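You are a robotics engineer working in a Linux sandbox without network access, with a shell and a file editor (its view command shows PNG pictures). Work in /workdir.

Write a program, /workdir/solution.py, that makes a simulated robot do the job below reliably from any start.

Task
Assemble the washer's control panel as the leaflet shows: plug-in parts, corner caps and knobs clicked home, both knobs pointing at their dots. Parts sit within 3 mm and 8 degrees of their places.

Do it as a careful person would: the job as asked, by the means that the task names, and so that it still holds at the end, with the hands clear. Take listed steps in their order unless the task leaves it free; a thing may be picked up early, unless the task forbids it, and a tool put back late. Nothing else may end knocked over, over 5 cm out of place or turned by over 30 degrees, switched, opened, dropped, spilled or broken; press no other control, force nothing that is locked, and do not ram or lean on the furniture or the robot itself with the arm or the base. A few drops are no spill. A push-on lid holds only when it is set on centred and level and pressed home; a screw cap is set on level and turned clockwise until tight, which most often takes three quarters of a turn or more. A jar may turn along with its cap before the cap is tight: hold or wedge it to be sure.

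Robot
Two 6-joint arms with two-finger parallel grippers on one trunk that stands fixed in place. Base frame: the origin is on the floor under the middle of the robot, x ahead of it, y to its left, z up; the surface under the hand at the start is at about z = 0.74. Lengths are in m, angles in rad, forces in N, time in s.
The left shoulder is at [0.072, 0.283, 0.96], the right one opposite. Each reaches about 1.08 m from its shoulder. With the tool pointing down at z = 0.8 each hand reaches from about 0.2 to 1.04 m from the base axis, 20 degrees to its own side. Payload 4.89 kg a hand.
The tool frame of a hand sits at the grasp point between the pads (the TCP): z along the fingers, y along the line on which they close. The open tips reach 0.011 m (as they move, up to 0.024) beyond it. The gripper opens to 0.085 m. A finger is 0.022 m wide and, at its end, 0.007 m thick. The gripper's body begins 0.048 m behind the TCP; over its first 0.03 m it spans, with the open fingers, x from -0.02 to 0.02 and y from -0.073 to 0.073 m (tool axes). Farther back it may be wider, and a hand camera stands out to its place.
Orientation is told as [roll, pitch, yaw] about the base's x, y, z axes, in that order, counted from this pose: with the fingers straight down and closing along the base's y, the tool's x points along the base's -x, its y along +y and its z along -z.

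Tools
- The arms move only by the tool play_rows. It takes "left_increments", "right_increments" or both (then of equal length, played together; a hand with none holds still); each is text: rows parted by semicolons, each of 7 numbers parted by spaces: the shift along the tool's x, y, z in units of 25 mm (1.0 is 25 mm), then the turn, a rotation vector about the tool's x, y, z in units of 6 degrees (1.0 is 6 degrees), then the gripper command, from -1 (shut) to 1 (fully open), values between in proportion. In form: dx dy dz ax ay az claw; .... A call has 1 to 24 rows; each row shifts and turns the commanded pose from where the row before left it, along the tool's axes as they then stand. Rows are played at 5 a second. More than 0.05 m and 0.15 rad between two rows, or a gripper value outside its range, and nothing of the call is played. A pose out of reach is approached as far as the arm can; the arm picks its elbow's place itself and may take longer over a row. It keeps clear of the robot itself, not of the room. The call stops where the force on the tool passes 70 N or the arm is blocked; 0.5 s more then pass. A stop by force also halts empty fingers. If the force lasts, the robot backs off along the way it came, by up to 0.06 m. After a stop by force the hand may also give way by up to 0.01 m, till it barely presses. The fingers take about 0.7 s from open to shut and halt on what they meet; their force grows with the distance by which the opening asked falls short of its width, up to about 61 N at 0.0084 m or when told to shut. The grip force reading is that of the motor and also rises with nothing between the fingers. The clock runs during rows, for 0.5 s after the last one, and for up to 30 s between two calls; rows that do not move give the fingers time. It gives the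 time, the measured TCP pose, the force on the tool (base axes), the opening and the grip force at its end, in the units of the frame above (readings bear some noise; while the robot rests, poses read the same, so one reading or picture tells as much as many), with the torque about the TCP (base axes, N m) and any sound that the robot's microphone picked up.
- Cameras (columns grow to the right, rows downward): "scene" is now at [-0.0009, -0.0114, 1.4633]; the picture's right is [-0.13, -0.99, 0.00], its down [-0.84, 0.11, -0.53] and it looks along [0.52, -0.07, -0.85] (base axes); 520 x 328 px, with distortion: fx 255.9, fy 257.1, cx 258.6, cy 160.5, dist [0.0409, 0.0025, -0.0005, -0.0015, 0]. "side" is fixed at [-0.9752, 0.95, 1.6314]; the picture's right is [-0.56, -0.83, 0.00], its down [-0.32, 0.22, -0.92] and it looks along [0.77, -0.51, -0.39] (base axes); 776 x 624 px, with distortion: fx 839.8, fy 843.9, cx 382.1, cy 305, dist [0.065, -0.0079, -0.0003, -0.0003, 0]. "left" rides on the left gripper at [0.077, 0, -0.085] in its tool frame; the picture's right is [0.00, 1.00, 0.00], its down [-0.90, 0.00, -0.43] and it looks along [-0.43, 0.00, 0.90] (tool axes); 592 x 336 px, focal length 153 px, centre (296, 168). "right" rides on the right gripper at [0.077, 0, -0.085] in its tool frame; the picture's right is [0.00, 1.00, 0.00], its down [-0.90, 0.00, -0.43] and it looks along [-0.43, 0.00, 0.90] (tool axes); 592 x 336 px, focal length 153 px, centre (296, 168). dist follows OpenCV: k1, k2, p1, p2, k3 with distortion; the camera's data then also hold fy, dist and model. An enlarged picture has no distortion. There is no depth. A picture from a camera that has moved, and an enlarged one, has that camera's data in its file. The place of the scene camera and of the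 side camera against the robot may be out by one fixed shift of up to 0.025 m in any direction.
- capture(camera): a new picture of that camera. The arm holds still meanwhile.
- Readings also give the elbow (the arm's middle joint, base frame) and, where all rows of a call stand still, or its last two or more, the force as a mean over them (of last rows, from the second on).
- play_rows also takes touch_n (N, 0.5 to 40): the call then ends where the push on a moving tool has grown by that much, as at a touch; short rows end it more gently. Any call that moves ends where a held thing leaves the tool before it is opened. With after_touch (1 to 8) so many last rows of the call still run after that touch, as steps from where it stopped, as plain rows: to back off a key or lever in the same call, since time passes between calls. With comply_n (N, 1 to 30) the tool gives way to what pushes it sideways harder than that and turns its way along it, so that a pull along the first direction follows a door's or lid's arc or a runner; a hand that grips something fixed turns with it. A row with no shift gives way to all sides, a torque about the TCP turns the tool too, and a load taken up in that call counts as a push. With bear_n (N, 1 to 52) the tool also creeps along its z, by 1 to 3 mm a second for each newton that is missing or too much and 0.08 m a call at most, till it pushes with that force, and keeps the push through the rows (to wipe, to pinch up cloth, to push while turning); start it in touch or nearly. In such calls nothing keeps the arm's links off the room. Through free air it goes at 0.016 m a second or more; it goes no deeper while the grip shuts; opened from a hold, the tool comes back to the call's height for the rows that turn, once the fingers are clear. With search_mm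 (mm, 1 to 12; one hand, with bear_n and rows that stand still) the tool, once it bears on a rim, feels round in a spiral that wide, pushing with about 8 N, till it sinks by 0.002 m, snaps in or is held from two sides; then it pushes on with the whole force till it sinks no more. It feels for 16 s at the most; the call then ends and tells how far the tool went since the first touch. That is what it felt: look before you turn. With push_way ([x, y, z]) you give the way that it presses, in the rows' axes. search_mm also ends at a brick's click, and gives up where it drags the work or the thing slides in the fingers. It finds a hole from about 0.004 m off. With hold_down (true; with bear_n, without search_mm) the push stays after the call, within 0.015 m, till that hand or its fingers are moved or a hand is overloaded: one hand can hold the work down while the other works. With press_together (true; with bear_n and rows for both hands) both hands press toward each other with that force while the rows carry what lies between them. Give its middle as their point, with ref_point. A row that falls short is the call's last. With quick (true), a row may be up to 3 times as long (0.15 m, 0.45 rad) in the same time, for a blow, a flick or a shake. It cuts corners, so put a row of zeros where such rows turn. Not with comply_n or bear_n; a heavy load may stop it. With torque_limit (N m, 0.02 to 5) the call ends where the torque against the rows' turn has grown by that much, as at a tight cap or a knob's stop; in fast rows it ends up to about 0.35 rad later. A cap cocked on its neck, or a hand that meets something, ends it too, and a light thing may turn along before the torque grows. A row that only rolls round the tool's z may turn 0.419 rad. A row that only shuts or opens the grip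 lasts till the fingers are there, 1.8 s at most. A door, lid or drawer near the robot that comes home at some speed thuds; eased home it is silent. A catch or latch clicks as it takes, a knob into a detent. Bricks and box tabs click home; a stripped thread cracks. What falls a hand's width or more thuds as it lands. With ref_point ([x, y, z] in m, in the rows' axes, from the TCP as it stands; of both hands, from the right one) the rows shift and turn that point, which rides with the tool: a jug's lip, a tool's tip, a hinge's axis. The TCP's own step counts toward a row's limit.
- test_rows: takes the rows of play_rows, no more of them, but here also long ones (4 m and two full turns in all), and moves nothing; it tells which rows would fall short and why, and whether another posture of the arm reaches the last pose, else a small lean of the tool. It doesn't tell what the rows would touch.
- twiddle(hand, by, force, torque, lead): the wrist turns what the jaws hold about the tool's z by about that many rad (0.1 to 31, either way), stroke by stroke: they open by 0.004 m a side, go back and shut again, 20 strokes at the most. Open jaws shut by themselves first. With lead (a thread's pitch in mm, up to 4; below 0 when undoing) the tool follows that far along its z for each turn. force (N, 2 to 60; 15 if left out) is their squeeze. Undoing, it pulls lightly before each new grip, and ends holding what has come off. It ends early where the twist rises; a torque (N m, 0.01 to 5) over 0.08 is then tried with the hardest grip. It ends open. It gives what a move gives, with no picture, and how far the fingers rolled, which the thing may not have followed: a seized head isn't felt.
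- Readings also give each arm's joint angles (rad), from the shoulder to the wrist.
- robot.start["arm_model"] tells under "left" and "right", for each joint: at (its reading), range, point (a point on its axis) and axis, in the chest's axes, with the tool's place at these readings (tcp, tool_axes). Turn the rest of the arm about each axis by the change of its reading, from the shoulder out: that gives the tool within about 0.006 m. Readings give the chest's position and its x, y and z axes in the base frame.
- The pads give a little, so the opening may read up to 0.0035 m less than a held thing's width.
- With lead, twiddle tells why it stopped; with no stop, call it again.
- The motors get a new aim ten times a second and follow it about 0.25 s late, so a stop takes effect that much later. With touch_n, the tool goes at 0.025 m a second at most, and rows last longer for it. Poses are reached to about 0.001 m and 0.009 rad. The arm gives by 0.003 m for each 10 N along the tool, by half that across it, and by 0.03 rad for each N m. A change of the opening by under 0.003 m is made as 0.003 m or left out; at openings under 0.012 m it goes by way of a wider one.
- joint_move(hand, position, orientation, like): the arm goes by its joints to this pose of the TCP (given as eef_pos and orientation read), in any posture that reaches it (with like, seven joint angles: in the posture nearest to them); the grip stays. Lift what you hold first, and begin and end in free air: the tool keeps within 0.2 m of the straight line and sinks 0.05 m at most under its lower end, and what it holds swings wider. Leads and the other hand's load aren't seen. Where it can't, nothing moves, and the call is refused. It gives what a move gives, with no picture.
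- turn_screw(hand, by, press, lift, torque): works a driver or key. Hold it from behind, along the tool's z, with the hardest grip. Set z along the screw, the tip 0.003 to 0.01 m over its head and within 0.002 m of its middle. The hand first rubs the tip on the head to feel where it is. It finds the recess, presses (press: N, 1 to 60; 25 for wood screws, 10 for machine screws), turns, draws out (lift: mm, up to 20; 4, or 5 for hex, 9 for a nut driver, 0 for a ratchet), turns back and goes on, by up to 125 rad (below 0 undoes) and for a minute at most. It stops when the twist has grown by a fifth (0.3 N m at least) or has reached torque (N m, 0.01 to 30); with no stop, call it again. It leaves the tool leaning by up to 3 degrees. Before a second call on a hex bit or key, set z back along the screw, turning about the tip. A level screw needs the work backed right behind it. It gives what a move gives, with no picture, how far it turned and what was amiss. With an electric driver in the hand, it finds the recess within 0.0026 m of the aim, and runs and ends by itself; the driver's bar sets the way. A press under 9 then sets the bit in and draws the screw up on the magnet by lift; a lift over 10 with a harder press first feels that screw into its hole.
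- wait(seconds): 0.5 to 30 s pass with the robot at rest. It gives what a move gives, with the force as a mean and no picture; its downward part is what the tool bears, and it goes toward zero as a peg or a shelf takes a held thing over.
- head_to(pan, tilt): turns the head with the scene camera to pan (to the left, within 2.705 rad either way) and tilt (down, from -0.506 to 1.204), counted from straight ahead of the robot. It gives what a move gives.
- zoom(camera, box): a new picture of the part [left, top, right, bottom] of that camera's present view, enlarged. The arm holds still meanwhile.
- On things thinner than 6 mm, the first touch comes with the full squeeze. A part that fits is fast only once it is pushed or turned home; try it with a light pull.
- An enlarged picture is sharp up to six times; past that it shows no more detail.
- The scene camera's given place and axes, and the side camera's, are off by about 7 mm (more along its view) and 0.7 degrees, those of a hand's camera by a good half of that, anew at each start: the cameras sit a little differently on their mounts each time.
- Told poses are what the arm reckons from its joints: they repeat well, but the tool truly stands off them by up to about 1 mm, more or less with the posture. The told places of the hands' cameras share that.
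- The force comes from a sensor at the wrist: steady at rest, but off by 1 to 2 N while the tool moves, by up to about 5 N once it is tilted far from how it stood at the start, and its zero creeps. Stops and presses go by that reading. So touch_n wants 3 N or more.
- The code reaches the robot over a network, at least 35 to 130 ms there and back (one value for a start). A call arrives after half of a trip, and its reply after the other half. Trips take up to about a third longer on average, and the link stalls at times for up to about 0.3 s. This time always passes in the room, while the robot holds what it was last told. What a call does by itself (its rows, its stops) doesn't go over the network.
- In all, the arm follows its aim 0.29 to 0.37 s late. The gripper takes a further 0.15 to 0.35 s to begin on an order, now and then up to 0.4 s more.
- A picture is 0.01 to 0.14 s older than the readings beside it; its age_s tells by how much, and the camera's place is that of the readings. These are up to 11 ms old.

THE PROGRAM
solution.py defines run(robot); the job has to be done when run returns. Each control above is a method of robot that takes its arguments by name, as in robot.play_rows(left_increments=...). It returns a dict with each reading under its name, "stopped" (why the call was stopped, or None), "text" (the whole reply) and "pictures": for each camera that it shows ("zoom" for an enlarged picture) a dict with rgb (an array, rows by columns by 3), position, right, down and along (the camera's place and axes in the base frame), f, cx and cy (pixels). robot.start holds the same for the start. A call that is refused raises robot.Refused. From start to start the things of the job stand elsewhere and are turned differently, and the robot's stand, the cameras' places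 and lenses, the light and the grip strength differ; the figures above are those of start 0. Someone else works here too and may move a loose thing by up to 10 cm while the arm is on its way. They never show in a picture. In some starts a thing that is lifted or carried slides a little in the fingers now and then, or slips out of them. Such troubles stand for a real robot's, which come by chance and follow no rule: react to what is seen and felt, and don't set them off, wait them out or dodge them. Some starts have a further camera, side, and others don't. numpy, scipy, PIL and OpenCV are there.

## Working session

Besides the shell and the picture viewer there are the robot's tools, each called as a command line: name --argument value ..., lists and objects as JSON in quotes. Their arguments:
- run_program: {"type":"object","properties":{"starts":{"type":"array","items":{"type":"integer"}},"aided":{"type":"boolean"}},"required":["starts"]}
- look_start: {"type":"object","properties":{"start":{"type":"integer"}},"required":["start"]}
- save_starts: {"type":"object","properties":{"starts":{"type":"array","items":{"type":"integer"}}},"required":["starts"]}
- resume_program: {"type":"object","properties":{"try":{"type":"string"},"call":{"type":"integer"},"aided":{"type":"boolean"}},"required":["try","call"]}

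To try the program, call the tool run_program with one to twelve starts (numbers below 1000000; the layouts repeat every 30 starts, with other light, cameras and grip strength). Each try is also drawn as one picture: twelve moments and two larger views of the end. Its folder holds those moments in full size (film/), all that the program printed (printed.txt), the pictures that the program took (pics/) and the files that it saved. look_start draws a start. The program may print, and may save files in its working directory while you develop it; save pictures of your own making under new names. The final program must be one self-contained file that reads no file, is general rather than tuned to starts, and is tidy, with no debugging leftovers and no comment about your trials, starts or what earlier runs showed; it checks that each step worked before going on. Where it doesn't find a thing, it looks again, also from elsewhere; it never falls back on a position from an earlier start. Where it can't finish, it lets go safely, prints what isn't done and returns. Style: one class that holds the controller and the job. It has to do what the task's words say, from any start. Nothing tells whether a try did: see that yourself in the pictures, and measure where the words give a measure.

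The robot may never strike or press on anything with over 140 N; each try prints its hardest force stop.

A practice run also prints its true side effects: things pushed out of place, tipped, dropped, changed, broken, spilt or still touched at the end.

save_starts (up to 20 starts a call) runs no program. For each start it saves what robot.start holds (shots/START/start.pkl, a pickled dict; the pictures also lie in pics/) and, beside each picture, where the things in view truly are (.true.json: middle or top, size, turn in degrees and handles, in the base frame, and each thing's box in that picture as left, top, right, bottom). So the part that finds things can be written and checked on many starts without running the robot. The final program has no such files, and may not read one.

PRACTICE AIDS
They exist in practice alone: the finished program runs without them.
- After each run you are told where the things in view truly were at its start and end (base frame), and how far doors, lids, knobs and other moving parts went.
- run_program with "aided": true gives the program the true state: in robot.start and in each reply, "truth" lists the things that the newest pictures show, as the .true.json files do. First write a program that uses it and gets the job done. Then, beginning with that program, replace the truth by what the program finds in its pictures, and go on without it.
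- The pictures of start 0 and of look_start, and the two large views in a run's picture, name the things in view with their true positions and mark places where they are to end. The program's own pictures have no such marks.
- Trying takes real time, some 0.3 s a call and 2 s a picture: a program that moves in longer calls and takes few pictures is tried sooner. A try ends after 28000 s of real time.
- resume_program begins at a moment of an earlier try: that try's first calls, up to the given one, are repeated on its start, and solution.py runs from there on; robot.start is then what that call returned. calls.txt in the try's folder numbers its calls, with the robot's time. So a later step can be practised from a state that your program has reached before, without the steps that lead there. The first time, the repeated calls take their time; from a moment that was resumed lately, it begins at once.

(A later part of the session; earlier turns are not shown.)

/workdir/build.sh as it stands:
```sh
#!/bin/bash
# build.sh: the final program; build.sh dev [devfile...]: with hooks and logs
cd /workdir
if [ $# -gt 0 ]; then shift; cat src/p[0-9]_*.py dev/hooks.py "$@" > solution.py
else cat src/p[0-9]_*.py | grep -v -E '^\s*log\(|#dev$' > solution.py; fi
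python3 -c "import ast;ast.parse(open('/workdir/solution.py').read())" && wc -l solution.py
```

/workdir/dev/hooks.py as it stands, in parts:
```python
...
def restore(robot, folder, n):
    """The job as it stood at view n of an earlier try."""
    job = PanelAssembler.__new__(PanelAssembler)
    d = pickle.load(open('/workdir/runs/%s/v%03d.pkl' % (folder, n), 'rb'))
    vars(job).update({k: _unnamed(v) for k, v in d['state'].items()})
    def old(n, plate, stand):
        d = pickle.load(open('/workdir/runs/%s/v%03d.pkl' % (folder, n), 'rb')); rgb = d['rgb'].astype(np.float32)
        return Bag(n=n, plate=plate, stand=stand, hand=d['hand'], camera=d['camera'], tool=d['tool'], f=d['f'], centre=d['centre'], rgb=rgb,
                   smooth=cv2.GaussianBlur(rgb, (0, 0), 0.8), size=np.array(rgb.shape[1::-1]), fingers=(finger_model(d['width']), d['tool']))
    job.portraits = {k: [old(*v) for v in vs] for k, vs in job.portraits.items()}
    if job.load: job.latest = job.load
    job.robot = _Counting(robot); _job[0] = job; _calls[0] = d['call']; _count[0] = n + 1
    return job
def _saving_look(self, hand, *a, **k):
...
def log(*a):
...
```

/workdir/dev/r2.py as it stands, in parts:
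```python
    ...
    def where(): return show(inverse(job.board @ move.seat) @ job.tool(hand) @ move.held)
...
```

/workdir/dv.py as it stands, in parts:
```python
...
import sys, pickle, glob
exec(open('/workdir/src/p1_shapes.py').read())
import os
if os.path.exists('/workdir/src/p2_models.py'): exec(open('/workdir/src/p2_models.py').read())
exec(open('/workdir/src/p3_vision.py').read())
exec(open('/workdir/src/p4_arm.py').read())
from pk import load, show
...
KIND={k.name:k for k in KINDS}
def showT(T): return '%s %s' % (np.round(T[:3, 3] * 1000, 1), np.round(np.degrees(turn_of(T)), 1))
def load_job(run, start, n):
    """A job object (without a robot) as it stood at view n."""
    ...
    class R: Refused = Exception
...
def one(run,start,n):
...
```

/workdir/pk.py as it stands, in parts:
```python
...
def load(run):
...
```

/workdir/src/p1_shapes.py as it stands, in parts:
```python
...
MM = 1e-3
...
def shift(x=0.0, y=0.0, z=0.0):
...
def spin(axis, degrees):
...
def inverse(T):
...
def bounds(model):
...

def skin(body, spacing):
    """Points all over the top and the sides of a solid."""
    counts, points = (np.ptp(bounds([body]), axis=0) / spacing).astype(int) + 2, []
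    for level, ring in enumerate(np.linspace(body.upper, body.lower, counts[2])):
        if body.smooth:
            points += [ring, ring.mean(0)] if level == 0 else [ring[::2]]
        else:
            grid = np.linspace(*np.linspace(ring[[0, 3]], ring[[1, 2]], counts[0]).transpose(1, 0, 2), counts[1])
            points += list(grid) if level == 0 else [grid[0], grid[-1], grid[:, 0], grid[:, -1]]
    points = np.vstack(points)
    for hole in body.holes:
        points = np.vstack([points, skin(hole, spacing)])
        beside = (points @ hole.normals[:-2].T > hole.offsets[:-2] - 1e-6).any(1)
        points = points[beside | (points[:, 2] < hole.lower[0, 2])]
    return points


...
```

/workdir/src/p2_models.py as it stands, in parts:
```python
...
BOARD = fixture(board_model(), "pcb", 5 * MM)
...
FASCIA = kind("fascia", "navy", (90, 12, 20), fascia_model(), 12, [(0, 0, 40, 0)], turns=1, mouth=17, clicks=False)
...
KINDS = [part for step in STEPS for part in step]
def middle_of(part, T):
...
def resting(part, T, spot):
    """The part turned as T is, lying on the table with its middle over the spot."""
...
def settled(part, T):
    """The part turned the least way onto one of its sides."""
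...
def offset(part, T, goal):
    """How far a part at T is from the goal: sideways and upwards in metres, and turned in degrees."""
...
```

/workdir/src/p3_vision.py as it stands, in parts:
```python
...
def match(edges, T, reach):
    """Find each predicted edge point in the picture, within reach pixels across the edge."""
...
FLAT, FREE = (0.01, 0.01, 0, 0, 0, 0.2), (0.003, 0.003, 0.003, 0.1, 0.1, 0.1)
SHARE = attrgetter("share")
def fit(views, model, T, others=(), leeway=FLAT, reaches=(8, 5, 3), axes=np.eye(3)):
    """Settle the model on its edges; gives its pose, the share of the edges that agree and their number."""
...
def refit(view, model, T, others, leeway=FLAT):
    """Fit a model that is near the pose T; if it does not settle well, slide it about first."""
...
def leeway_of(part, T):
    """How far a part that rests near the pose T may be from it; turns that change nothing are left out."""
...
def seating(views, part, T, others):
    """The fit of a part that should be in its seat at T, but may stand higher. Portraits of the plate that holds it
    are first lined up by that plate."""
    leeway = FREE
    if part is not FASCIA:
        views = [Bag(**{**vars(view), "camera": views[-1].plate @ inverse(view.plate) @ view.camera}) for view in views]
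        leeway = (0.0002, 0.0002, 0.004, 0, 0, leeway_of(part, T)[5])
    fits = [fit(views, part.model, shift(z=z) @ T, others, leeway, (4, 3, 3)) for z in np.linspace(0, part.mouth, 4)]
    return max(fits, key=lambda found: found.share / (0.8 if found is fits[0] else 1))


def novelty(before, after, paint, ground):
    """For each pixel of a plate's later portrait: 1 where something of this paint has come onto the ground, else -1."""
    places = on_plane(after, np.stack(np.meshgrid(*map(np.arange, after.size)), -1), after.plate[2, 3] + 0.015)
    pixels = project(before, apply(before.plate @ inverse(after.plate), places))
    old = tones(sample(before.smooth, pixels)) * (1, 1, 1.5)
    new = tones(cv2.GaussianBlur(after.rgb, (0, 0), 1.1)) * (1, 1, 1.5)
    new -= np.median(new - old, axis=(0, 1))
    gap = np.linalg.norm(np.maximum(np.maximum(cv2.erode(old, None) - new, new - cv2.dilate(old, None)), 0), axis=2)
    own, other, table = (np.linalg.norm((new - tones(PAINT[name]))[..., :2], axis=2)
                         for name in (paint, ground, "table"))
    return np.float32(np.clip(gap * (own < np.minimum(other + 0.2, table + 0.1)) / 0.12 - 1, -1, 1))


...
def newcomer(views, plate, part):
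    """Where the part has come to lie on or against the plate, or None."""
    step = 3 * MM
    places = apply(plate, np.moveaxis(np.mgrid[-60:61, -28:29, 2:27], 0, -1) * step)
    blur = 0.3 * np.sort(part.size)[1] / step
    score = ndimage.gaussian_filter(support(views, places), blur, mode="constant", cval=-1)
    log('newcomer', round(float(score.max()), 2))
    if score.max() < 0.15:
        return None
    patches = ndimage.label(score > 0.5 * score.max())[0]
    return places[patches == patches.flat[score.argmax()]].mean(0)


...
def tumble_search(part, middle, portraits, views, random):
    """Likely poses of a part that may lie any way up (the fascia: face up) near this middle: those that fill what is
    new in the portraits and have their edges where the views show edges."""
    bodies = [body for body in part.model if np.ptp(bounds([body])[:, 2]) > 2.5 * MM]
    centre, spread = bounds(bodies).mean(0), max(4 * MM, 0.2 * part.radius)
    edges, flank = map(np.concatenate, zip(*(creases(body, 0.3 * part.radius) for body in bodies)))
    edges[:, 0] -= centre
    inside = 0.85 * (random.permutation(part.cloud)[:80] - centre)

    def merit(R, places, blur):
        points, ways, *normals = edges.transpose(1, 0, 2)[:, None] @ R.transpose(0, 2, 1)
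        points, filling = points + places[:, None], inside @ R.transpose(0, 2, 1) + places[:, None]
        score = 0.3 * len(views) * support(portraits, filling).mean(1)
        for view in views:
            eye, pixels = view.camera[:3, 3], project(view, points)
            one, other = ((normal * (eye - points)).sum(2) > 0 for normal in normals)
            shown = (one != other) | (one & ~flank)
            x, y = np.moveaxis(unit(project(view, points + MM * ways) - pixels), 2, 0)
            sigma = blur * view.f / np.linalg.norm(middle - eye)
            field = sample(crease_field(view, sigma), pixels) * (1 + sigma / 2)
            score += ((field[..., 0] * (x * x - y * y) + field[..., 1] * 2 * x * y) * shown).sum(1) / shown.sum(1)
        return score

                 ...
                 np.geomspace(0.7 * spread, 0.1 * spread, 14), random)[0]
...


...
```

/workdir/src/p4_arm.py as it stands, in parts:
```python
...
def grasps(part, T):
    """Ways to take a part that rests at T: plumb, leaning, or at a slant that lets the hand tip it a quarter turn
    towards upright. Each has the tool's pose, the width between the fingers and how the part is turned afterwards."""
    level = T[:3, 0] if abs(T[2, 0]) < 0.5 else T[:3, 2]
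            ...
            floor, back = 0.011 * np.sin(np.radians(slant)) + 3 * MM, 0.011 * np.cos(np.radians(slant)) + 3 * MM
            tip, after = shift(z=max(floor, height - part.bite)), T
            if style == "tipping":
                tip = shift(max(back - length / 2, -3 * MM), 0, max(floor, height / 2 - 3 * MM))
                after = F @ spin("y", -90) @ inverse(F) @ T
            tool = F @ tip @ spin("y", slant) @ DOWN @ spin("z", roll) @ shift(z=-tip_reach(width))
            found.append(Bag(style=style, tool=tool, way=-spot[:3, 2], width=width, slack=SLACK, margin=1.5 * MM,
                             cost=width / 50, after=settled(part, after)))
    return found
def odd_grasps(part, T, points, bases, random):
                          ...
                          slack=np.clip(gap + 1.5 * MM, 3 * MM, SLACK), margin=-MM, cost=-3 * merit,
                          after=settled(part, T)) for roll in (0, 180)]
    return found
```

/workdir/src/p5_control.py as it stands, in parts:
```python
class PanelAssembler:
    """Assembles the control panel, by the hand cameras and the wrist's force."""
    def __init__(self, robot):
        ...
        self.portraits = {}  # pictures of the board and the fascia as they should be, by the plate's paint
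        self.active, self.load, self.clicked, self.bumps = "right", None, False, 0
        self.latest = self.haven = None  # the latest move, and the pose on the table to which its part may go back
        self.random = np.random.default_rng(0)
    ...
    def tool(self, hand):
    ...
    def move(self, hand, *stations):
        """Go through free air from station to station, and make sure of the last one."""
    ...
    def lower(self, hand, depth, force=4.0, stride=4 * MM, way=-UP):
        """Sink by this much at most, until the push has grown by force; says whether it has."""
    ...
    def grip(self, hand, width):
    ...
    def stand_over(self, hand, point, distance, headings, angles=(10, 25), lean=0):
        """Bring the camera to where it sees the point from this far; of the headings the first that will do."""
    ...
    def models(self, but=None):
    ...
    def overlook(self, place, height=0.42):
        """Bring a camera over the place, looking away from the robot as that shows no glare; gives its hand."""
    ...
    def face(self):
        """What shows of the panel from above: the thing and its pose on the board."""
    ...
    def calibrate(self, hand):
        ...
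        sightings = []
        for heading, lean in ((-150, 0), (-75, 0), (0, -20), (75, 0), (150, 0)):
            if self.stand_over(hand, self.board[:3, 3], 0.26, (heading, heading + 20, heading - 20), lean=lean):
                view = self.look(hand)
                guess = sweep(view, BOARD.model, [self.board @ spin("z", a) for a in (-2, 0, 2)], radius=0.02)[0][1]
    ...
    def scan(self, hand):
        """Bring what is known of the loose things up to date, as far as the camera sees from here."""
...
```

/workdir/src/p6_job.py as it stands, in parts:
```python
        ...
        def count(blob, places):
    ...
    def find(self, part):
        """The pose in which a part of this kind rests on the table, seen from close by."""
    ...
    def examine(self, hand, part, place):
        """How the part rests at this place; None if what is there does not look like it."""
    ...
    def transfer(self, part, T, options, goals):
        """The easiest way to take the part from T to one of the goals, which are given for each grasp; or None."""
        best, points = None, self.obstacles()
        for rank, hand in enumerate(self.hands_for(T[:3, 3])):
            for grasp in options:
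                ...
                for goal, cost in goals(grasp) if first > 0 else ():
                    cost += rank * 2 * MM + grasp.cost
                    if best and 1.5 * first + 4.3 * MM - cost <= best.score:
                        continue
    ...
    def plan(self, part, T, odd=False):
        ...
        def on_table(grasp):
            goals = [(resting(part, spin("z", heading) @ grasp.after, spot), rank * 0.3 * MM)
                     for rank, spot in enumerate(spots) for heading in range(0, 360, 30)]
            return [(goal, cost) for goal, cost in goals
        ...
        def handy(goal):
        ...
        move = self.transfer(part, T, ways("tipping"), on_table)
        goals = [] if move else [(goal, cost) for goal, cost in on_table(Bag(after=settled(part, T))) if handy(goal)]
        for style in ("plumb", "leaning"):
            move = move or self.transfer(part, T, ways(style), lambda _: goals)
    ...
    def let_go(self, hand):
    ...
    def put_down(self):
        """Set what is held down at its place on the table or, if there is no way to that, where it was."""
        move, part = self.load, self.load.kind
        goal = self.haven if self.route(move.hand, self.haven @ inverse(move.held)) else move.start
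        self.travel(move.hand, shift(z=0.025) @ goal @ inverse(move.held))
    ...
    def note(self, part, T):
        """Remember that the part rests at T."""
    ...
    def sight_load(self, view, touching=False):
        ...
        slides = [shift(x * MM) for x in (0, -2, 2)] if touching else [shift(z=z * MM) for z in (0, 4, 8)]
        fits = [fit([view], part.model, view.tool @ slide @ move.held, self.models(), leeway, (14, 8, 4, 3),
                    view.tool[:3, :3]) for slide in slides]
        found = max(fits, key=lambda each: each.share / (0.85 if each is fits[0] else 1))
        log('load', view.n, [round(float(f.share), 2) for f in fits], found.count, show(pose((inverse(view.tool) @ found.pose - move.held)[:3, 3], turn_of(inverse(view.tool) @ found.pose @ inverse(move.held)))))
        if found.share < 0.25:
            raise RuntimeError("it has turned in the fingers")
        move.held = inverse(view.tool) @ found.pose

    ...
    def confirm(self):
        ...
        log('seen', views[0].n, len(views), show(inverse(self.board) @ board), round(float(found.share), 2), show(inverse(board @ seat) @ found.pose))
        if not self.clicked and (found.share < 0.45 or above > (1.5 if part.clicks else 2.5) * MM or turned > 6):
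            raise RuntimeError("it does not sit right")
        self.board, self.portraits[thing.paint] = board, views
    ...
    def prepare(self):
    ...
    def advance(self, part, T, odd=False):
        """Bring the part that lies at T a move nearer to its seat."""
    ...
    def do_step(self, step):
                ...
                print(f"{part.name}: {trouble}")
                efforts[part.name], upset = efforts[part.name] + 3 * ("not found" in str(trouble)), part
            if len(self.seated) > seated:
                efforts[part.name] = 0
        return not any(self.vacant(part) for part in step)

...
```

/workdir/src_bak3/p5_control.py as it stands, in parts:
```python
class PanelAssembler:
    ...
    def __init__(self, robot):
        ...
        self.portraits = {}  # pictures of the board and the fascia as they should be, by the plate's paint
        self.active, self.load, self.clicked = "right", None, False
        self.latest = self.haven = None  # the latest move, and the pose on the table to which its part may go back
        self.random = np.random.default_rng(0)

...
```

View /workdir/v/a.png

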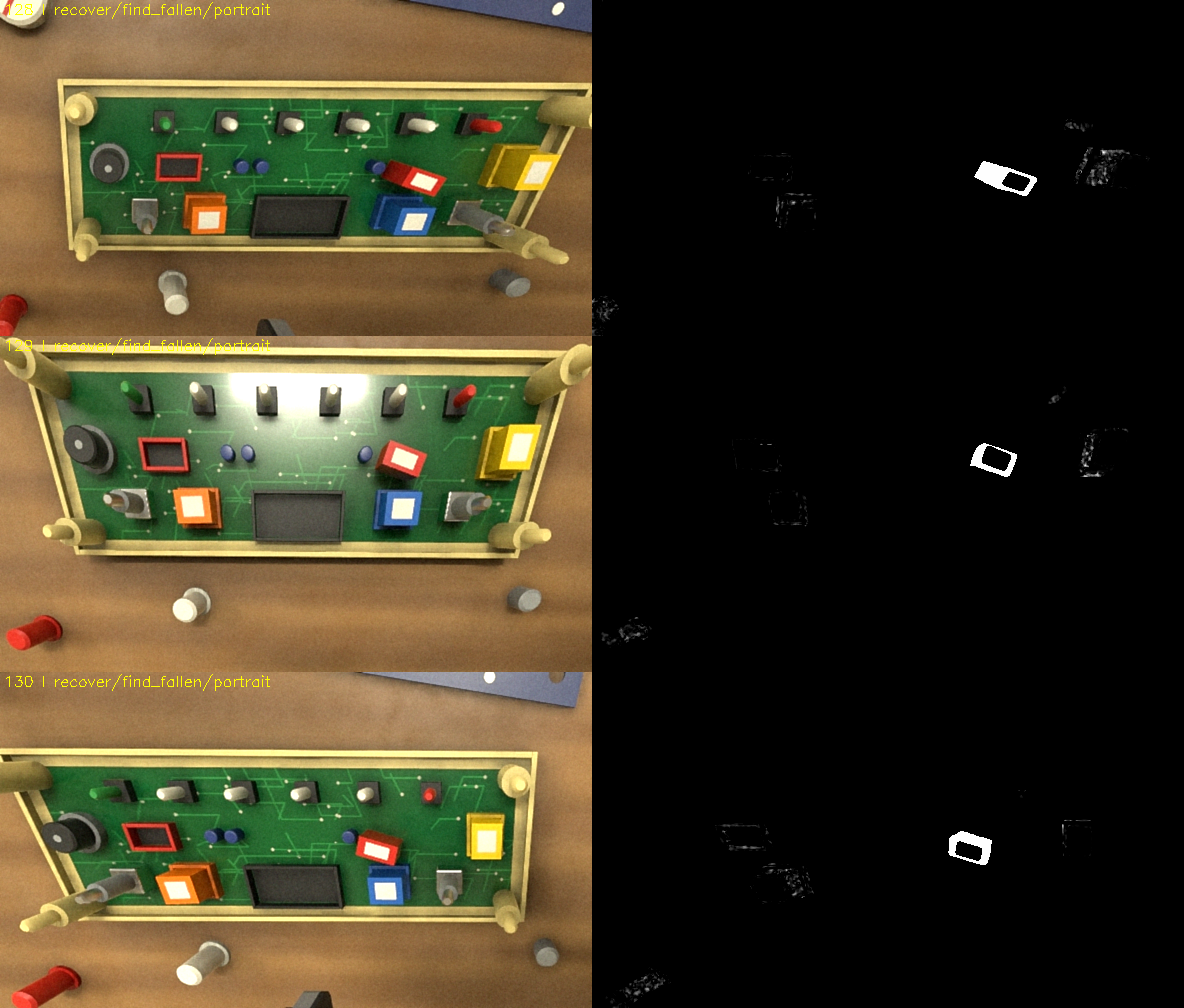

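```bash
cd /workdir && python3 - <<'E'
def sub(p, pairs):
    s=open(p).read()
    for a,b in pairs:
        assert s.count(a)==1,(p,a,s.count(a))
        s=s.replace(a,b)
    open(p,'w').write(s)
sub('src/p3_vision.py',[
('''    return np.float32(np.clip(gap * (own < np.minimum(other + 0.2, table + 0.1)) / 0.12 - 1, -1, 1))
''','''    evidence = np.clip(gap * (own < np.minimum(other + 0.2, table + 0.1)) / 0.12 - 1, -1, 1)
    return np.float32(np.where(ndimage.binary_fill_holes(evidence > 0) & (evidence <= 0), 1, evidence))
'''),
('''    bodies = [body for body in part.model if np.ptp(bounds([body])[:, 2]) > 2.5 * MM]
''','''    bodies = thicker_than(2.5 * MM, part.model)
''')])
sub('src/p1_shapes.py',[
('''def skin(body, spacing):''','''def thicker_than(height, model):
    return [body for body in model if body.upper[0, 2] - body.lower[0, 2] > height]


def skin(body, spacing):''')])
sub('src/p4_arm.py',[
('''    towards upright. Each has the tool's pose, the width between the fingers and how the part is turned afterwards."""''',
'''    towards upright. Each has the tool's pose, the width between the fingers, how the part is turned afterwards and how
    far it then has to hover to keep the fingers off the table: a round one needs a deep grip."""'''),
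('''            tip, after = shift(z=max(floor, height - part.bite)), T
            if style == "tipping":
                tip = shift(max(back - length / 2, -3 * MM), 0, max(floor, height / 2 - 3 * MM))
''','''            tip, after, hover = shift(z=max(floor, height - part.bite)), T, 0.0
            if style == "tipping":
                spare = max(back - length / 2 + 3 * MM, 0.0)
                hover = spare if part.round else 0.0
                tip = shift(spare - hover - 3 * MM, 0, max(floor, height / 2 - 3 * MM))
'''),
('''cost=width / 50, after=settled(part, after)))''','''cost=width / 50 + hover / 2, after=settled(part, after), hover=hover))'''),
('''                          after=settled(part, T)) for roll in (0, 180)]''','''                          after=settled(part, T), hover=0.0) for roll in (0, 180)]''')])
sub('src/p6_job.py',[
('''            goals = [(resting(part, spin("z", heading) @ grasp.after, spot), rank * 0.3 * MM)
''','''            goals = [(shift(z=grasp.hover) @ resting(part, spin("z", heading) @ grasp.after, spot), rank * 0.3 * MM)
'''),
('''        goals = [] if move else [(goal, cost) for goal, cost in on_table(Bag(after=settled(part, T))) if handy(goal)]
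''','''        goals = [] if move else [pair for pair in on_table(Bag(after=settled(part, T), hover=0.0)) if handy(pair[0])]
'''),
('''        """The easiest way to take the part from T to one of the goals, which are given for each grasp; or None."""
''','''        """The easiest way to take the part from T to one of the goals, which are given for each grasp; or None.
        After setbacks chance has a say, so that the same attempt is not made over and over."""
'''),
('''                    cost += rank * 2 * MM + grasp.cost
''','''                    cost += rank * 2 * MM + grasp.cost + self.random.uniform(0, 1.5 * MM) * min(self.setbacks, 3)
'''),
('''        if found.share < 0.25:
            raise RuntimeError("it has turned in the fingers")
''','''        if found.share < 0.35:  # glare may wash out the print on it
            bare = fit([view], thicker_than(MM, part.model), found.pose, self.models(), leeway, (4, 3), axes)
            found = max(found, bare, key=SHARE)
            log('  bare', round(float(bare.share), 2))
        if found.share < 0.22:
            raise RuntimeError("it has turned in the fingers")
'''),
('''        fits = [fit([view], part.model, view.tool @ slide @ move.held, self.models(), leeway, (14, 8, 4, 3),
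                    view.tool[:3, :3]) for slide in slides]
''','''        fits = [fit([view], part.model, view.tool @ slide @ move.held, self.models(), leeway, (14, 8, 4, 3), axes)
                for slide in slides]
'''),
('''        move, part = self.load, self.load.kind
        leeway = (0.003''','''        move, part, axes = self.load, self.load.kind, view.tool[:3, :3]
        leeway = (0.003'''),
('''                efforts[part.name], upset = efforts[part.name] + 3 * ("not found" in str(trouble)), part
            if len(self.seated) > seated:
                efforts[part.name] = 0
''','''                efforts[part.name] += 3 * ("not found" in str(trouble))
                upset, self.setbacks = part, self.setbacks + 1
            if len(self.seated) > seated:
                efforts[part.name] = self.setbacks = 0
''')])
sub('src/p5_control.py',[
('''        self.active, self.load, self.clicked, self.bumps = "right", None, False, 0
''','''        self.active, self.load, self.clicked = "right", None, False
        self.bumps = self.setbacks = 0  # stops in free air, and failures since the last part was seated
''')])
sub('dev/hooks.py',[('''    if job.load: job.latest = job.load
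''','''    if job.load: job.latest = job.load
    vars(job).setdefault('setbacks', 0)
''')])
E
./build.sh dev; cat > t20.py <<'E'
from dv import *
import re
from multiprocessing import Pool
jobs=[]
for f in sorted(glob.glob('runs/02[59]_start*/log.txt')):
    run,start=re.match(r'runs/(\d+)_start(\d+)',f).groups()
    L=open(f).read().split('\n'); calls={}
    for p in sorted(glob.glob(f[:-7]+'v*.pkl')): pass
    name=None; k=0
    for l in L:
        m=re.search(r'TROUBLE (.*?) (it|the|no) ',l)
        if m: name=m.group(1)
        m=re.search(r'c(\d+) newcomer (\S+)',l)
        if m and k<6: jobs.append((run,int(start),int(m.group(1)),float(m.group(2)),name)); k+=1
def w(j):
    run,start,call,old,name=j
    lo,hi=0,len(glob.glob(f'runs/{run}_start{start}/v[0-9]*.pkl'))-1
    while lo<hi:
        mid=(lo+hi)//2
        if one(run,start,mid).call<call: lo=mid+1
        else: hi=mid
    g,job=load_job(run,start,lo); out=[]; g['log']=lambda *a: out.append(a[1])
    v=one(run,start,lo); thing,seat=job.face(); plate=job.board@seat
    if job.fascia is not None and np.linalg.norm((v.camera-job.fascia)[:2,3])<9 and np.linalg.norm((job.fascia@job.portraits['navy'][-1].stand-v.tool)[:3,3])<0.005: thing,plate=g['FASCIA'],job.fascia
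    P=job.portraits[thing.paint]; V=[]
    part=next(k for k in g['KINDS'] if k.name==name)
    for i,b in enumerate(P):
        v=one(run,start,lo-len(P)+1+i)
        if 'portrait' not in v.tag: return j,None
        f=refit(v,thing.model,plate,job.models(but=thing)); v.plate=f.pose if f.share>0.3 else plate
        v.evidence=g['novelty'](b,v,part.paint,thing.paint); V.append(v)
    g['newcomer'](V,plate,part)
    return j,out[0]
with Pool(4) as P: R=P.map(w,jobs)
print(len(R))
for j,n in R:
    if n is None or abs(n-j[3])>0.03 or n>0.05: print(j,n)
E
time python3 t20.py
```

```text
1804 solution.py
112
('025', 62, 177, 0.28, 'orange relay') 0.49
('025', 62, 342, 0.52, 'fuse') 0.52
('025', 62, 497, 0.72, 'red button') 0.73
('025', 62, 868, 0.71, 'corner cap') 0.71
('025', 63, 753, 0.56, 'corner cap') 0.65
('025', 64, 116, 0.32, 'yellow relay') 0.32
('025', 64, 802, 0.56, 'knob') 0.63
('025', 65, 244, 0.46, 'buzzer') 0.46
('025', 65, 416, 0.77, 'white button') 0.77
('025', 66, 274, 0.37, 'buzzer') 0.52
('025', 66, 394, 0.37, 'buzzer') 0.51
('025', 66, 534, 0.82, 'display') 0.84
('025', 67, 740, 0.08, 'knob') 0.09
('025', 68, 377, 0.47, 'display') 0.47
('025', 68, 499, 0.64, 'white button') 0.83
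('025', 68, 638, 0.84, 'white button') 0.84
('025', 68, 914, 0.75, 'corner cap') 0.75
('025', 82, 328, 0.44, 'buzzer') 0.45
('025', 82, 1115, 0.57, 'knob') 0.63
('025', 83, 198, 0.49, 'orange relay') 0.85
('025', 83, 457, -0.29, 'display') None
('025', 83, 582, -0.03, 'white button') None
('025', 85, 508, 0.58, 'white button') 0.74
('025', 85, 753, 0.47, 'corner cap') 0.54
('025', 85, 825, 0.6, 'knob') 0.66
('025', 86, 282, 0.5, 'fuse') 0.5
('025', 86, 551, -0.02, 'white button') 0.06
('025', 90, 436, 0.21, 'display') 0.24
('029', 100, 157, 0.28, 'orange relay') 0.51
('029', 101, 157, 0.3, 'orange relay') 0.56
('029', 101, 402, 0.9, 'white button') 0.9
('029', 101, 491, 0.45, 'white button') 0.66
('029', 101, 783, 0.56, 'knob') 0.64
('029', 102, 167, 0.62, 'orange relay') 0.62
('029', 92, 456, 0.43, 'white button') 0.65
('029', 92, 503, 0.84, 'white button') 0.84
('029', 93, 381, -0.12, 'fuse') 0.24
('029', 93, 453, -0.12, 'fuse') 0.04
('029', 94, 302, 0.49, 'buzzer') 0.5
('029', 94, 616, 0.57, 'white button') 0.8
('029', 94, 1237, 0.58, 'knob') 0.66
('029', 96, 248, 0.45, 'buzzer') 0.46
('029', 96, 322, 0.63, 'fuse') 0.67
('029', 96, 658, 0.58, 'corner cap') 0.73
('029', 97, 508, 0.6, 'white button') 0.84
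('029', 98, 177, 0.63, 'orange relay') 0.63
('029', 98, 1304, 0.47, 'corner cap') 0.7
('029', 99, 222, 0.41, 'blue relay') 0.79
('029', 99, 822, 0.55, 'knob') 0.61
real	0m39.691s
user	1m10.495s
sys	0m6.008s
```

```bash
cd /workdir && cat > t22.py <<'E'
from dv import *
# per-view plate fits of the fascia portraits, and of the calibration views
for s,n0 in ((94,256),(98,226),(99,246),(95,None)):
    if n0:
        print('start',s)
        for n in range(n0,n0+3):
            v=one('029',s,n); T=v.board@FASCIA.seats[0]
            others=[(BOARD.model,v.board)]+[(KIND[k].model,v.board@x) for k,x in v.seated]
            f=refit(v,FASCIA.model,T,others); f2=fit([v],FASCIA.model,f.pose,others,FREE,(4,3,3))
            print(n,v.hand,round(f.share,2),showT(inverse(T)@f.pose),'| free',round(f2.share,2),showT(inverse(T)@f2.pose), np.round(v.tool[:3,3],3))
for s in (94,98,95):
    print('calib',s); mount=pickle.load(open(f'runs/029_start{s}/v020.pkl','rb'))['state']['mount']; board=one('029',s,20).board
    for n in range(0,14):
        v=one('029',s,n)
        if 'calibrate' in v.tag:
            v.camera=v.camera@mount[v.hand]
            f=refit(v,BOARD.model,board,[]); f2=fit([v],BOARD.model,f.pose,[],FREE,(4,3,3))
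            print(n,v.hand,round(f.share,2),showT(inverse(board)@f.pose),'| free',round(f2.share,2),showT(inverse(board)@f2.pose))
E
python3 t22.py
```

```text
start 94
256 right 0.89 [ 1.8 -0.7  0. ] [0.  0.  0.2] | free 0.89 [ 2.  -0.8  0.3] [0.  0.2 0.2] [ 0.482 -0.186  0.939]
257 right 0.76 [3.  1.1 0. ] [0.  0.  0.3] | free 0.79 [ 3.4  1.1 -0.2] [0.1 0.3 0.3] [ 0.572 -0.075  0.939]
258 right 0.83 [1.5 2.9 0. ] [0.  0.  0.2] | free 0.87 [ 1.9  3.  -0.8] [0.  0.3 0.2] [0.482 0.034 0.939]
start 98
226 right 0.81 [-2.1 -2.   0. ] [0. 0. 0.] | free 0.86 [-2.5 -2.1  0.9] [-0.1 -0.2  0. ] [ 0.567 -0.006  0.939]
227 right 0.74 [-4.  -0.2  0. ] [ 0.   0.  -0.1] | free 0.75 [-4.3 -0.1  0.1] [-0.  -0.3 -0. ] [ 0.657 -0.116  0.939]
228 right 0.85 [-2.7  2.   0. ] [0. 0. 0.] | free 0.9 [-3.   2.1 -0.8] [-0.  -0.3  0. ] [ 0.567 -0.225  0.939]
start 99
246 left 0.85 [-0.4 -1.   0. ] [ 0.   0.  -0.2] | free 0.85 [-0.6 -1.1  0.6] [ 0.2  0.1 -0.2] [0.589 0.079 0.939]
247 left 0.76 [-1.2  0.5  0. ] [ 0.   0.  -0.2] | free 0.75 [-1.4  0.6  0.3] [-0.2 -0.1 -0.2] [ 0.678 -0.032  0.94 ]
248 left 0.87 [-0.   2.1  0. ] [ 0.   0.  -0.2] | free 0.87 [-0.1  2.   0.2] [ 0.  -0.2 -0.2] [ 0.589 -0.142  0.94 ]
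calib 94
2 right 0.7 [-1.5 -0.6  0. ] [0. 0. 1.] | free 0.7 [-1.5 -0.6 -0.1] [0.3 0.  1. ]
3 right 0.78 [-1.5 -0.7  0. ] [0. 0. 1.] | free 0.78 [-1.4 -0.6  0.1] [0.3 0.1 1. ]
4 right 0.77 [-1.5 -0.6  0. ] [0. 0. 1.] | free 0.79 [-1.4 -0.3 -0.3] [0.2 0.1 1. ]
5 right 0.76 [-1.3 -0.6  0. ] [0. 0. 1.] | free 0.76 [-1.3 -0.6 -0. ] [0.  0.4 1. ]
6 right 0.69 [-1.4 -0.8  0. ] [0. 0. 1.] | free 0.7 [-1.3 -0.8 -0.1] [-0.1  0.2  1. ]
7 left 0.7 [-0.   0.1  0. ] [ 0.  0. -0.] | free 0.69 [-0.   0.1  0. ] [ 0.1  0.  -0. ]
8 left 0.77 [-0.  -0.2  0. ] [ 0.  0. -0.] | free 0.77 [-0.1 -0.2 -0.2] [ 0.1 -0.1 -0. ]
9 left 0.77 [-0.1  0.3  0. ] [ 0.  0. -0.] | free 0.78 [-0.   0.4 -0.1] [ 0.1 -0.  -0. ]
10 left 0.78 [ 0.1 -0.1  0. ] [0. 0. 0.] | free 0.79 [ 0.1 -0.  -0.2] [0.2 0.1 0. ]
11 left 0.66 [ 0.2 -0.   0. ] [ 0.  0. -0.] | free 0.67 [0.2 0.  0.1] [ 0.1  0.1 -0. ]
calib 98
2 right 0.68 [-0.2 -0.1  0. ] [ 0.   0.  -0.2] | free 0.68 [-0.2 -0.1  0.2] [-0.2 -0.1 -0.2]
3 right 0.79 [-0.3 -0.2  0. ] [ 0.   0.  -0.2] | free 0.79 [-0.4 -0.2 -0.1] [-0.  -0.4 -0.2]
4 right 0.77 [-0.3  0.2  0. ] [ 0.   0.  -0.2] | free 0.78 [-0.3  0.4 -0.3] [ 0.1  0.  -0.2]
5 right 0.76 [-0.1 -0.1  0. ] [ 0.   0.  -0.2] | free 0.76 [-0.1 -0.1 -0.2] [ 0.2 -0.1 -0.2]
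6 right 0.69 [-0.1 -0.   0. ] [ 0.   0.  -0.2] | free 0.7 [ 0.  -0.  -0.1] [-0.   0.1 -0.2]
7 left 0.69 [-0.1  0.1  0. ] [ 0.  0. -0.] | free 0.69 [-0.1  0.1  0.2] [-0.  -0.2  0. ]
8 left 0.78 [-0.  -0.2  0. ] [ 0.  0. -0.] | free 0.78 [-0.1 -0.1 -0.1] [ 0.  -0.2 -0. ]
9 left 0.78 [0.  0.2 0. ] [0. 0. 0.] | free 0.78 [ 0.   0.4 -0.3] [0.1 0.  0. ]
10 left 0.77 [ 0. -0.  0.] [0. 0. 0.] | free 0.78 [ 0. -0.  0.] [ 0.1 -0.1  0. ]
11 left 0.7 [ 0.2 -0.1  0. ] [ 0.  0. -0.] | free 0.69 [ 0.2 -0.1  0.1] [-0.   0.1 -0. ]
calib 95
2 right 0.68 [-0.1 -0.6  0. ] [0.  0.  0.1] | free 0.68 [-0.2 -0.5 -0.1] [ 0.2 -0.   0.1]
3 right 0.77 [-0.2 -0.8  0. ] [0. 0. 0.] | free 0.77 [-0.2 -0.7 -0.1] [0.1 0.1 0. ]
4 right 0.74 [ 0.1 -0.7  0. ] [0. 0. 0.] | free 0.74 [ 0.1 -0.7 -0. ] [0.  0.1 0.1]
5 right 0.77 [-0.2 -0.7  0. ] [0.  0.  0.1] | free 0.76 [-0.1 -0.7 -0. ] [0.  0.1 0.1]
6 right 0.72 [-0.2 -0.8  0. ] [0. 0. 0.] | free 0.71 [-0.1 -0.8  0. ] [0.  0.1 0. ]
7 left 0.69 [-0.1  0.5  0. ] [0. 0. 0.] | free 0.69 [-0.4  0.5 -0.2] [ 0.1 -0.3  0. ]
8 left 0.73 [-0.2 -0.3  0. ] [0. 0. 0.] | free 0.73 [-0.2 -0.2  0.1] [ 0.5 -0.1 -0. ]
9 left 0.72 [0.3 0.6 0. ] [0. 0. 0.] | free 0.72 [ 0.4  0.8 -0.3] [0.3 0.2 0.1]
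10 left 0.76 [ 0.1 -0.2  0. ] [0. 0. 0.] | free 0.76 [ 0.3 -0.1 -0.4] [-0.1  0.3  0. ]
11 left 0.71 [-0.1 -0.4  0. ] [0. 0. 0.] | free 0.71 [-0.1 -0.5  0. ] [-0.1 -0.1  0. ]
```

```bash
cd /workdir && python3 - <<'E'
def sub(p, pairs):
    s=open(p).read()
    for a,b in pairs:
        assert s.count(a)==1,(p,a,s.count(a))
        s=s.replace(a,b)
    open(p,'w').write(s)
sub('src/p3_vision.py',[
('''    blur = 0.3 * np.sort(part.size)[1] / step
''','''    blur = 0.3 * min(np.median(part.size), 1.3 * part.size.min()) / step
'''),
('''    if score.max() < 0.15:''','''    if score.max() < 0.12:'''),
('''    """The fit of a part that should be in its seat at T, but may stand higher. Portraits of the plate that holds it
    are first lined up by that plate."""
    leeway = FREE
    if part is not FASCIA:
        views = [Bag(**{**vars(view), "camera": views[-1].plate @ inverse(view.plate) @ view.camera}) for view in views]
        leeway = (0.0002, 0.0002, 0.004, 0, 0, leeway_of(part, T)[5])
''','''    """The fit of a part that should be in its seat at T, but may stand higher, in portraits that are first lined up
    by their plate."""
    views = [Bag(**{**vars(view), "camera": views[-1].plate @ inverse(view.plate) @ view.camera}) for view in views]
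    leeway = FREE if part is FASCIA else (0.0002, 0.0002, 0.004, 0, 0, leeway_of(part, T)[5])
''')])
sub('src/p5_control.py',[
('''        for heading, lean in ((-150, 0), (-75, 0), (0, -20), (75, 0), (150, 0)):
            if self.stand_over(hand, self.board[:3, 3], 0.26, (heading, heading + 20, heading - 20), lean=lean):
''','''        for heading, lean, aside in ((-150, 0, 0), (-75, 0, 0), (0, 0, -0.11), (0, -20, 0), (0, 0, 0.11), (75, 0, 0),
                                     (150, 0, 0)):
            place = self.board[:3, 3] + (0, aside, 0)
            if self.stand_over(hand, place, 0.26, (heading, heading + 20, heading - 20), lean=lean):
''')])
E
./build.sh dev; python3 t20.py | awk '{ if ($NF=="None" || $NF<0.4) print }'; cat > t22.py <<'E'
from dv import *
import re
from multiprocessing import Pool
jobs=[]
for f in sorted(glob.glob('runs/02[0459]_start*/log.txt')):
    run,start=re.match(r'runs/(\d+)_start(\d+)',f).groups(); name=None;k=0
    for l in open(f):
        m=re.search(r'PLAN (.*?) (plumb|tipping|odd|leaning)',l)
        if m: name=m.group(1)
        m=re.search(r' seen (\d+) (\d) \[.*?\] \[.*?\] (\S+) ',l)
        if m and name=='fascia' and k<2: jobs.append((run,int(start),int(m.group(1)),int(m.group(2)),float(m.group(3)))); k+=1
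def w(j):
    run,s,n0,c,old=j; out=[]
    for dz,tilt in ((0,0),(-4,0),(-4,1.5),(-10,0)):   # pretend that the seat lies lower than the fascia
        V=[one(run,s,n) for n in range(n0,n0+c)]; board=V[0].board
        others=[(BOARD.model,board)]+[(KIND[k].model,board@x) for k,x in V[0].seated]
        T=board@FASCIA.seats[0]@shift(z=dz*MM)@spin('y',tilt)
        for v in V:
            f=refit(v,FASCIA.model,T,others); v.plate=f.pose if f.share>0.3 else T
        f=seating(V,FASCIA,V[-1].plate,others); o=offset(FASCIA,f.pose,V[-1].plate)
        out+=[f.share,o[1]*1000]
    return out
with Pool(4) as P: R=np.array(P.map(w,jobs))
np.set_printoptions(precision=2,suppress=True,linewidth=150)
print(len(R)); print(np.percentile(R,[0,5,50,95,100],axis=0))
print('accepted',[float(np.mean((R[:,i]>=0.45)&(R[:,i+1]<=2.5))) for i in (0,2,4,6)])
E
time python3 t22.py
```

```text
1804 solution.py
('025', 63, 362, -0.11, 'fuse') -0.02
('025', 64, 116, 0.32, 'yellow relay') 0.32
('025', 64, 350, -0.1, 'fuse') -0.01
('025', 64, 358, -0.04, 'fuse') -0.0
('025', 67, 740, 0.08, 'knob') 0.23
('025', 83, 457, -0.29, 'display') None
('025', 83, 582, -0.03, 'white button') None
('025', 86, 273, -0.11, 'fuse') -0.01
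('025', 86, 318, -0.11, 'fuse') -0.01
('025', 86, 325, -0.09, 'fuse') -0.01
('025', 86, 551, -0.02, 'white button') 0.06
('025', 90, 436, 0.21, 'display') 0.24
('029', 100, 823, -0.23, 'knob') -0.13
('029', 102, 326, -0.09, 'fuse') -0.01
('029', 102, 334, -0.08, 'fuse') -0.01
44
[[ 0.7  -0.31  0.55  1.12  0.59  0.98  0.37 -0.97]
 [ 0.79 -0.22  0.58  1.21  0.61  1.24  0.39  1.62]
 [ 0.86 -0.03  0.65  1.74  0.69  2.81  0.57  9.16]
 [ 0.88  0.2   0.7   2.9   0.75  4.09  0.73 11.23]
 [ 0.89  8.21  0.71 10.75  0.76 11.75  0.76 17.42]]
accepted [0.9545454545454546, 0.8636363636363636, 0.4090909090909091, 0.0]
real	2m37.424s
user	5m4.215s
sys	0m2.518s
```

```bash
cd /workdir && python3 - <<'E'
def sub(p, pairs):
    s=open(p).read()
    for a,b in pairs:
        assert s.count(a)==1,(p,a,s.count(a))
        s=s.replace(a,b)
    open(p,'w').write(s)
sub('src/p3_vision.py',[
('''    """The fit of a part that should be in its seat at T, but may stand higher, in portraits that are first lined up
    by their plate."""
    views = [Bag(**{**vars(view), "camera": views[-1].plate @ inverse(view.plate) @ view.camera}) for view in views]
    leeway = FREE if part is FASCIA else (0.0002, 0.0002, 0.004, 0, 0, leeway_of(part, T)[5])
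''','''    """The fit of a part that should be in its seat at T, but may stand higher. Portraits of the plate that holds it
    are first lined up by that plate."""
    leeway = FREE
    if part is not FASCIA:
        views = [Bag(**{**vars(view), "camera": views[-1].plate @ inverse(view.plate) @ view.camera}) for view in views]
        leeway = (0.0002, 0.0002, 0.004, 0, 0, leeway_of(part, T)[5])
''')])
s=open('t22.py').read().replace("(R[:,i]>=0.45)","(R[:,i]>=0.3)")+"\nfor j,r in zip(jobs,R):\n    if r[1]>1.5 or r[0]<0.5: print(j,r)\n"
open('t22.py','w').write(s)
E
python3 t22.py
```

```text
44
[[ 0.4  -1.5   0.39  2.38  0.38  2.83  0.37  7.04]
 [ 0.41 -0.87  0.41  2.89  0.42  2.98  0.42  8.91]
 [ 0.81  0.01  0.81  3.99  0.81  4.    0.8  10.  ]
 [ 0.88  0.99  0.88  4.33  0.88  4.38  0.88 11.14]
 [ 0.9   7.85  0.89 11.83  0.89 11.85  0.89 17.83]]
accepted [0.9545454545454546, 0.022727272727272728, 0.0, 0.0]
('025', 82, 243, 3, 0.8) [ 0.8   7.44  0.8  11.44  0.8  11.44  0.8  17.44]
('025', 82, 264, 3, 0.8) [ 0.8   7.85  0.83 11.83  0.81 11.85  0.8  17.83]
('029', 94, 256, 3, 0.42) [ 0.42 -0.44  0.42  3.55  0.42  3.57  0.42  9.4 ]
('029', 94, 279, 3, 0.4) [ 0.4  -1.5   0.39  2.38  0.38  3.04  0.37  7.04]
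('029', 98, 226, 3, 0.41) [ 0.41 -0.95  0.41  3.04  0.42  2.97  0.42  9.02]
('029', 98, 247, 3, 0.41) [ 0.41 -0.07  0.41  2.85  0.41  2.83  0.42  8.89]
('029', 99, 246, 3, 0.49) [ 0.49  1.11  0.48  3.94  0.48  3.9   0.51 11.31]
```

```bash
cd /workdir && python3 - <<'E'
p='src/p6_job.py'; s=open(p).read()
a='''        if not self.clicked and (found.share < 0.45 or above > (1.5 if part.clicks else 2.5) * MM or turned > 6):
'''
b='''        clear = found.share > (0.3 if part is FASCIA else 0.45)
        if not (self.clicked or clear and above < (1.5 if part.clicks else 2.5) * MM and turned < 6):
'''
assert s.count(a)==1; open(p,'w').write(s.replace(a,b))
E
cat > dev/r9.py <<'E'

# lay round parts over twice, then let the program stand them up again
def run(robot):
    job = PanelAssembler(robot); job.prepare()
    K = {k.name: k for k in KINDS}
    def flipped(part, T): return T @ shift(z=part.size[2]) @ spin('x', 180)
    def once(part, T):
        try:
            job.advance(part, T); return True
        except RuntimeError as e:
            print('   TROUBLE', part.name, e); log('TROUBLE', part.name, e)
            if job.load: job.put_down()
            elif job.opening[job.active] == 0: job.let_go(job.active)
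    def again(part):
        place = middle_of(part, job.latest.goal); hand = job.overlook(place, 0.22); job.scan(hand)
        blob = min(job.loose, key=lambda b: np.linalg.norm(b.place - place))
        T = job.examine(hand, part, blob.place)
        if T is not None: job.loose = [b for b in job.loose if b is not blob]
        return T
    for name in ('corner cap', 'buzzer', 'knob', 'red button'):
        part = K[name]; T = job.find(part); seq = []
        for want in (-1, 1):
            for _ in range(5):
                if T is None or T[2, 2] * want > 0.5: break
                ok = once(part, flipped(part, T) if want < 0 else T); w = job.now[job.active + '_grip_width']
                drift = middle_of(part, job.latest.goal); T = again(part)
                seq.append((job.latest.style[0], ok, None if T is None else (round(float(T[2, 2])), round(float(np.linalg.norm((middle_of(part, T) - drift)[:2]) * 1000)))))
        print(name, seq)
        if T is not None: job.note(part, T)
E
./build.sh dev dev/r9.py
```

```text
1836 solution.py
```

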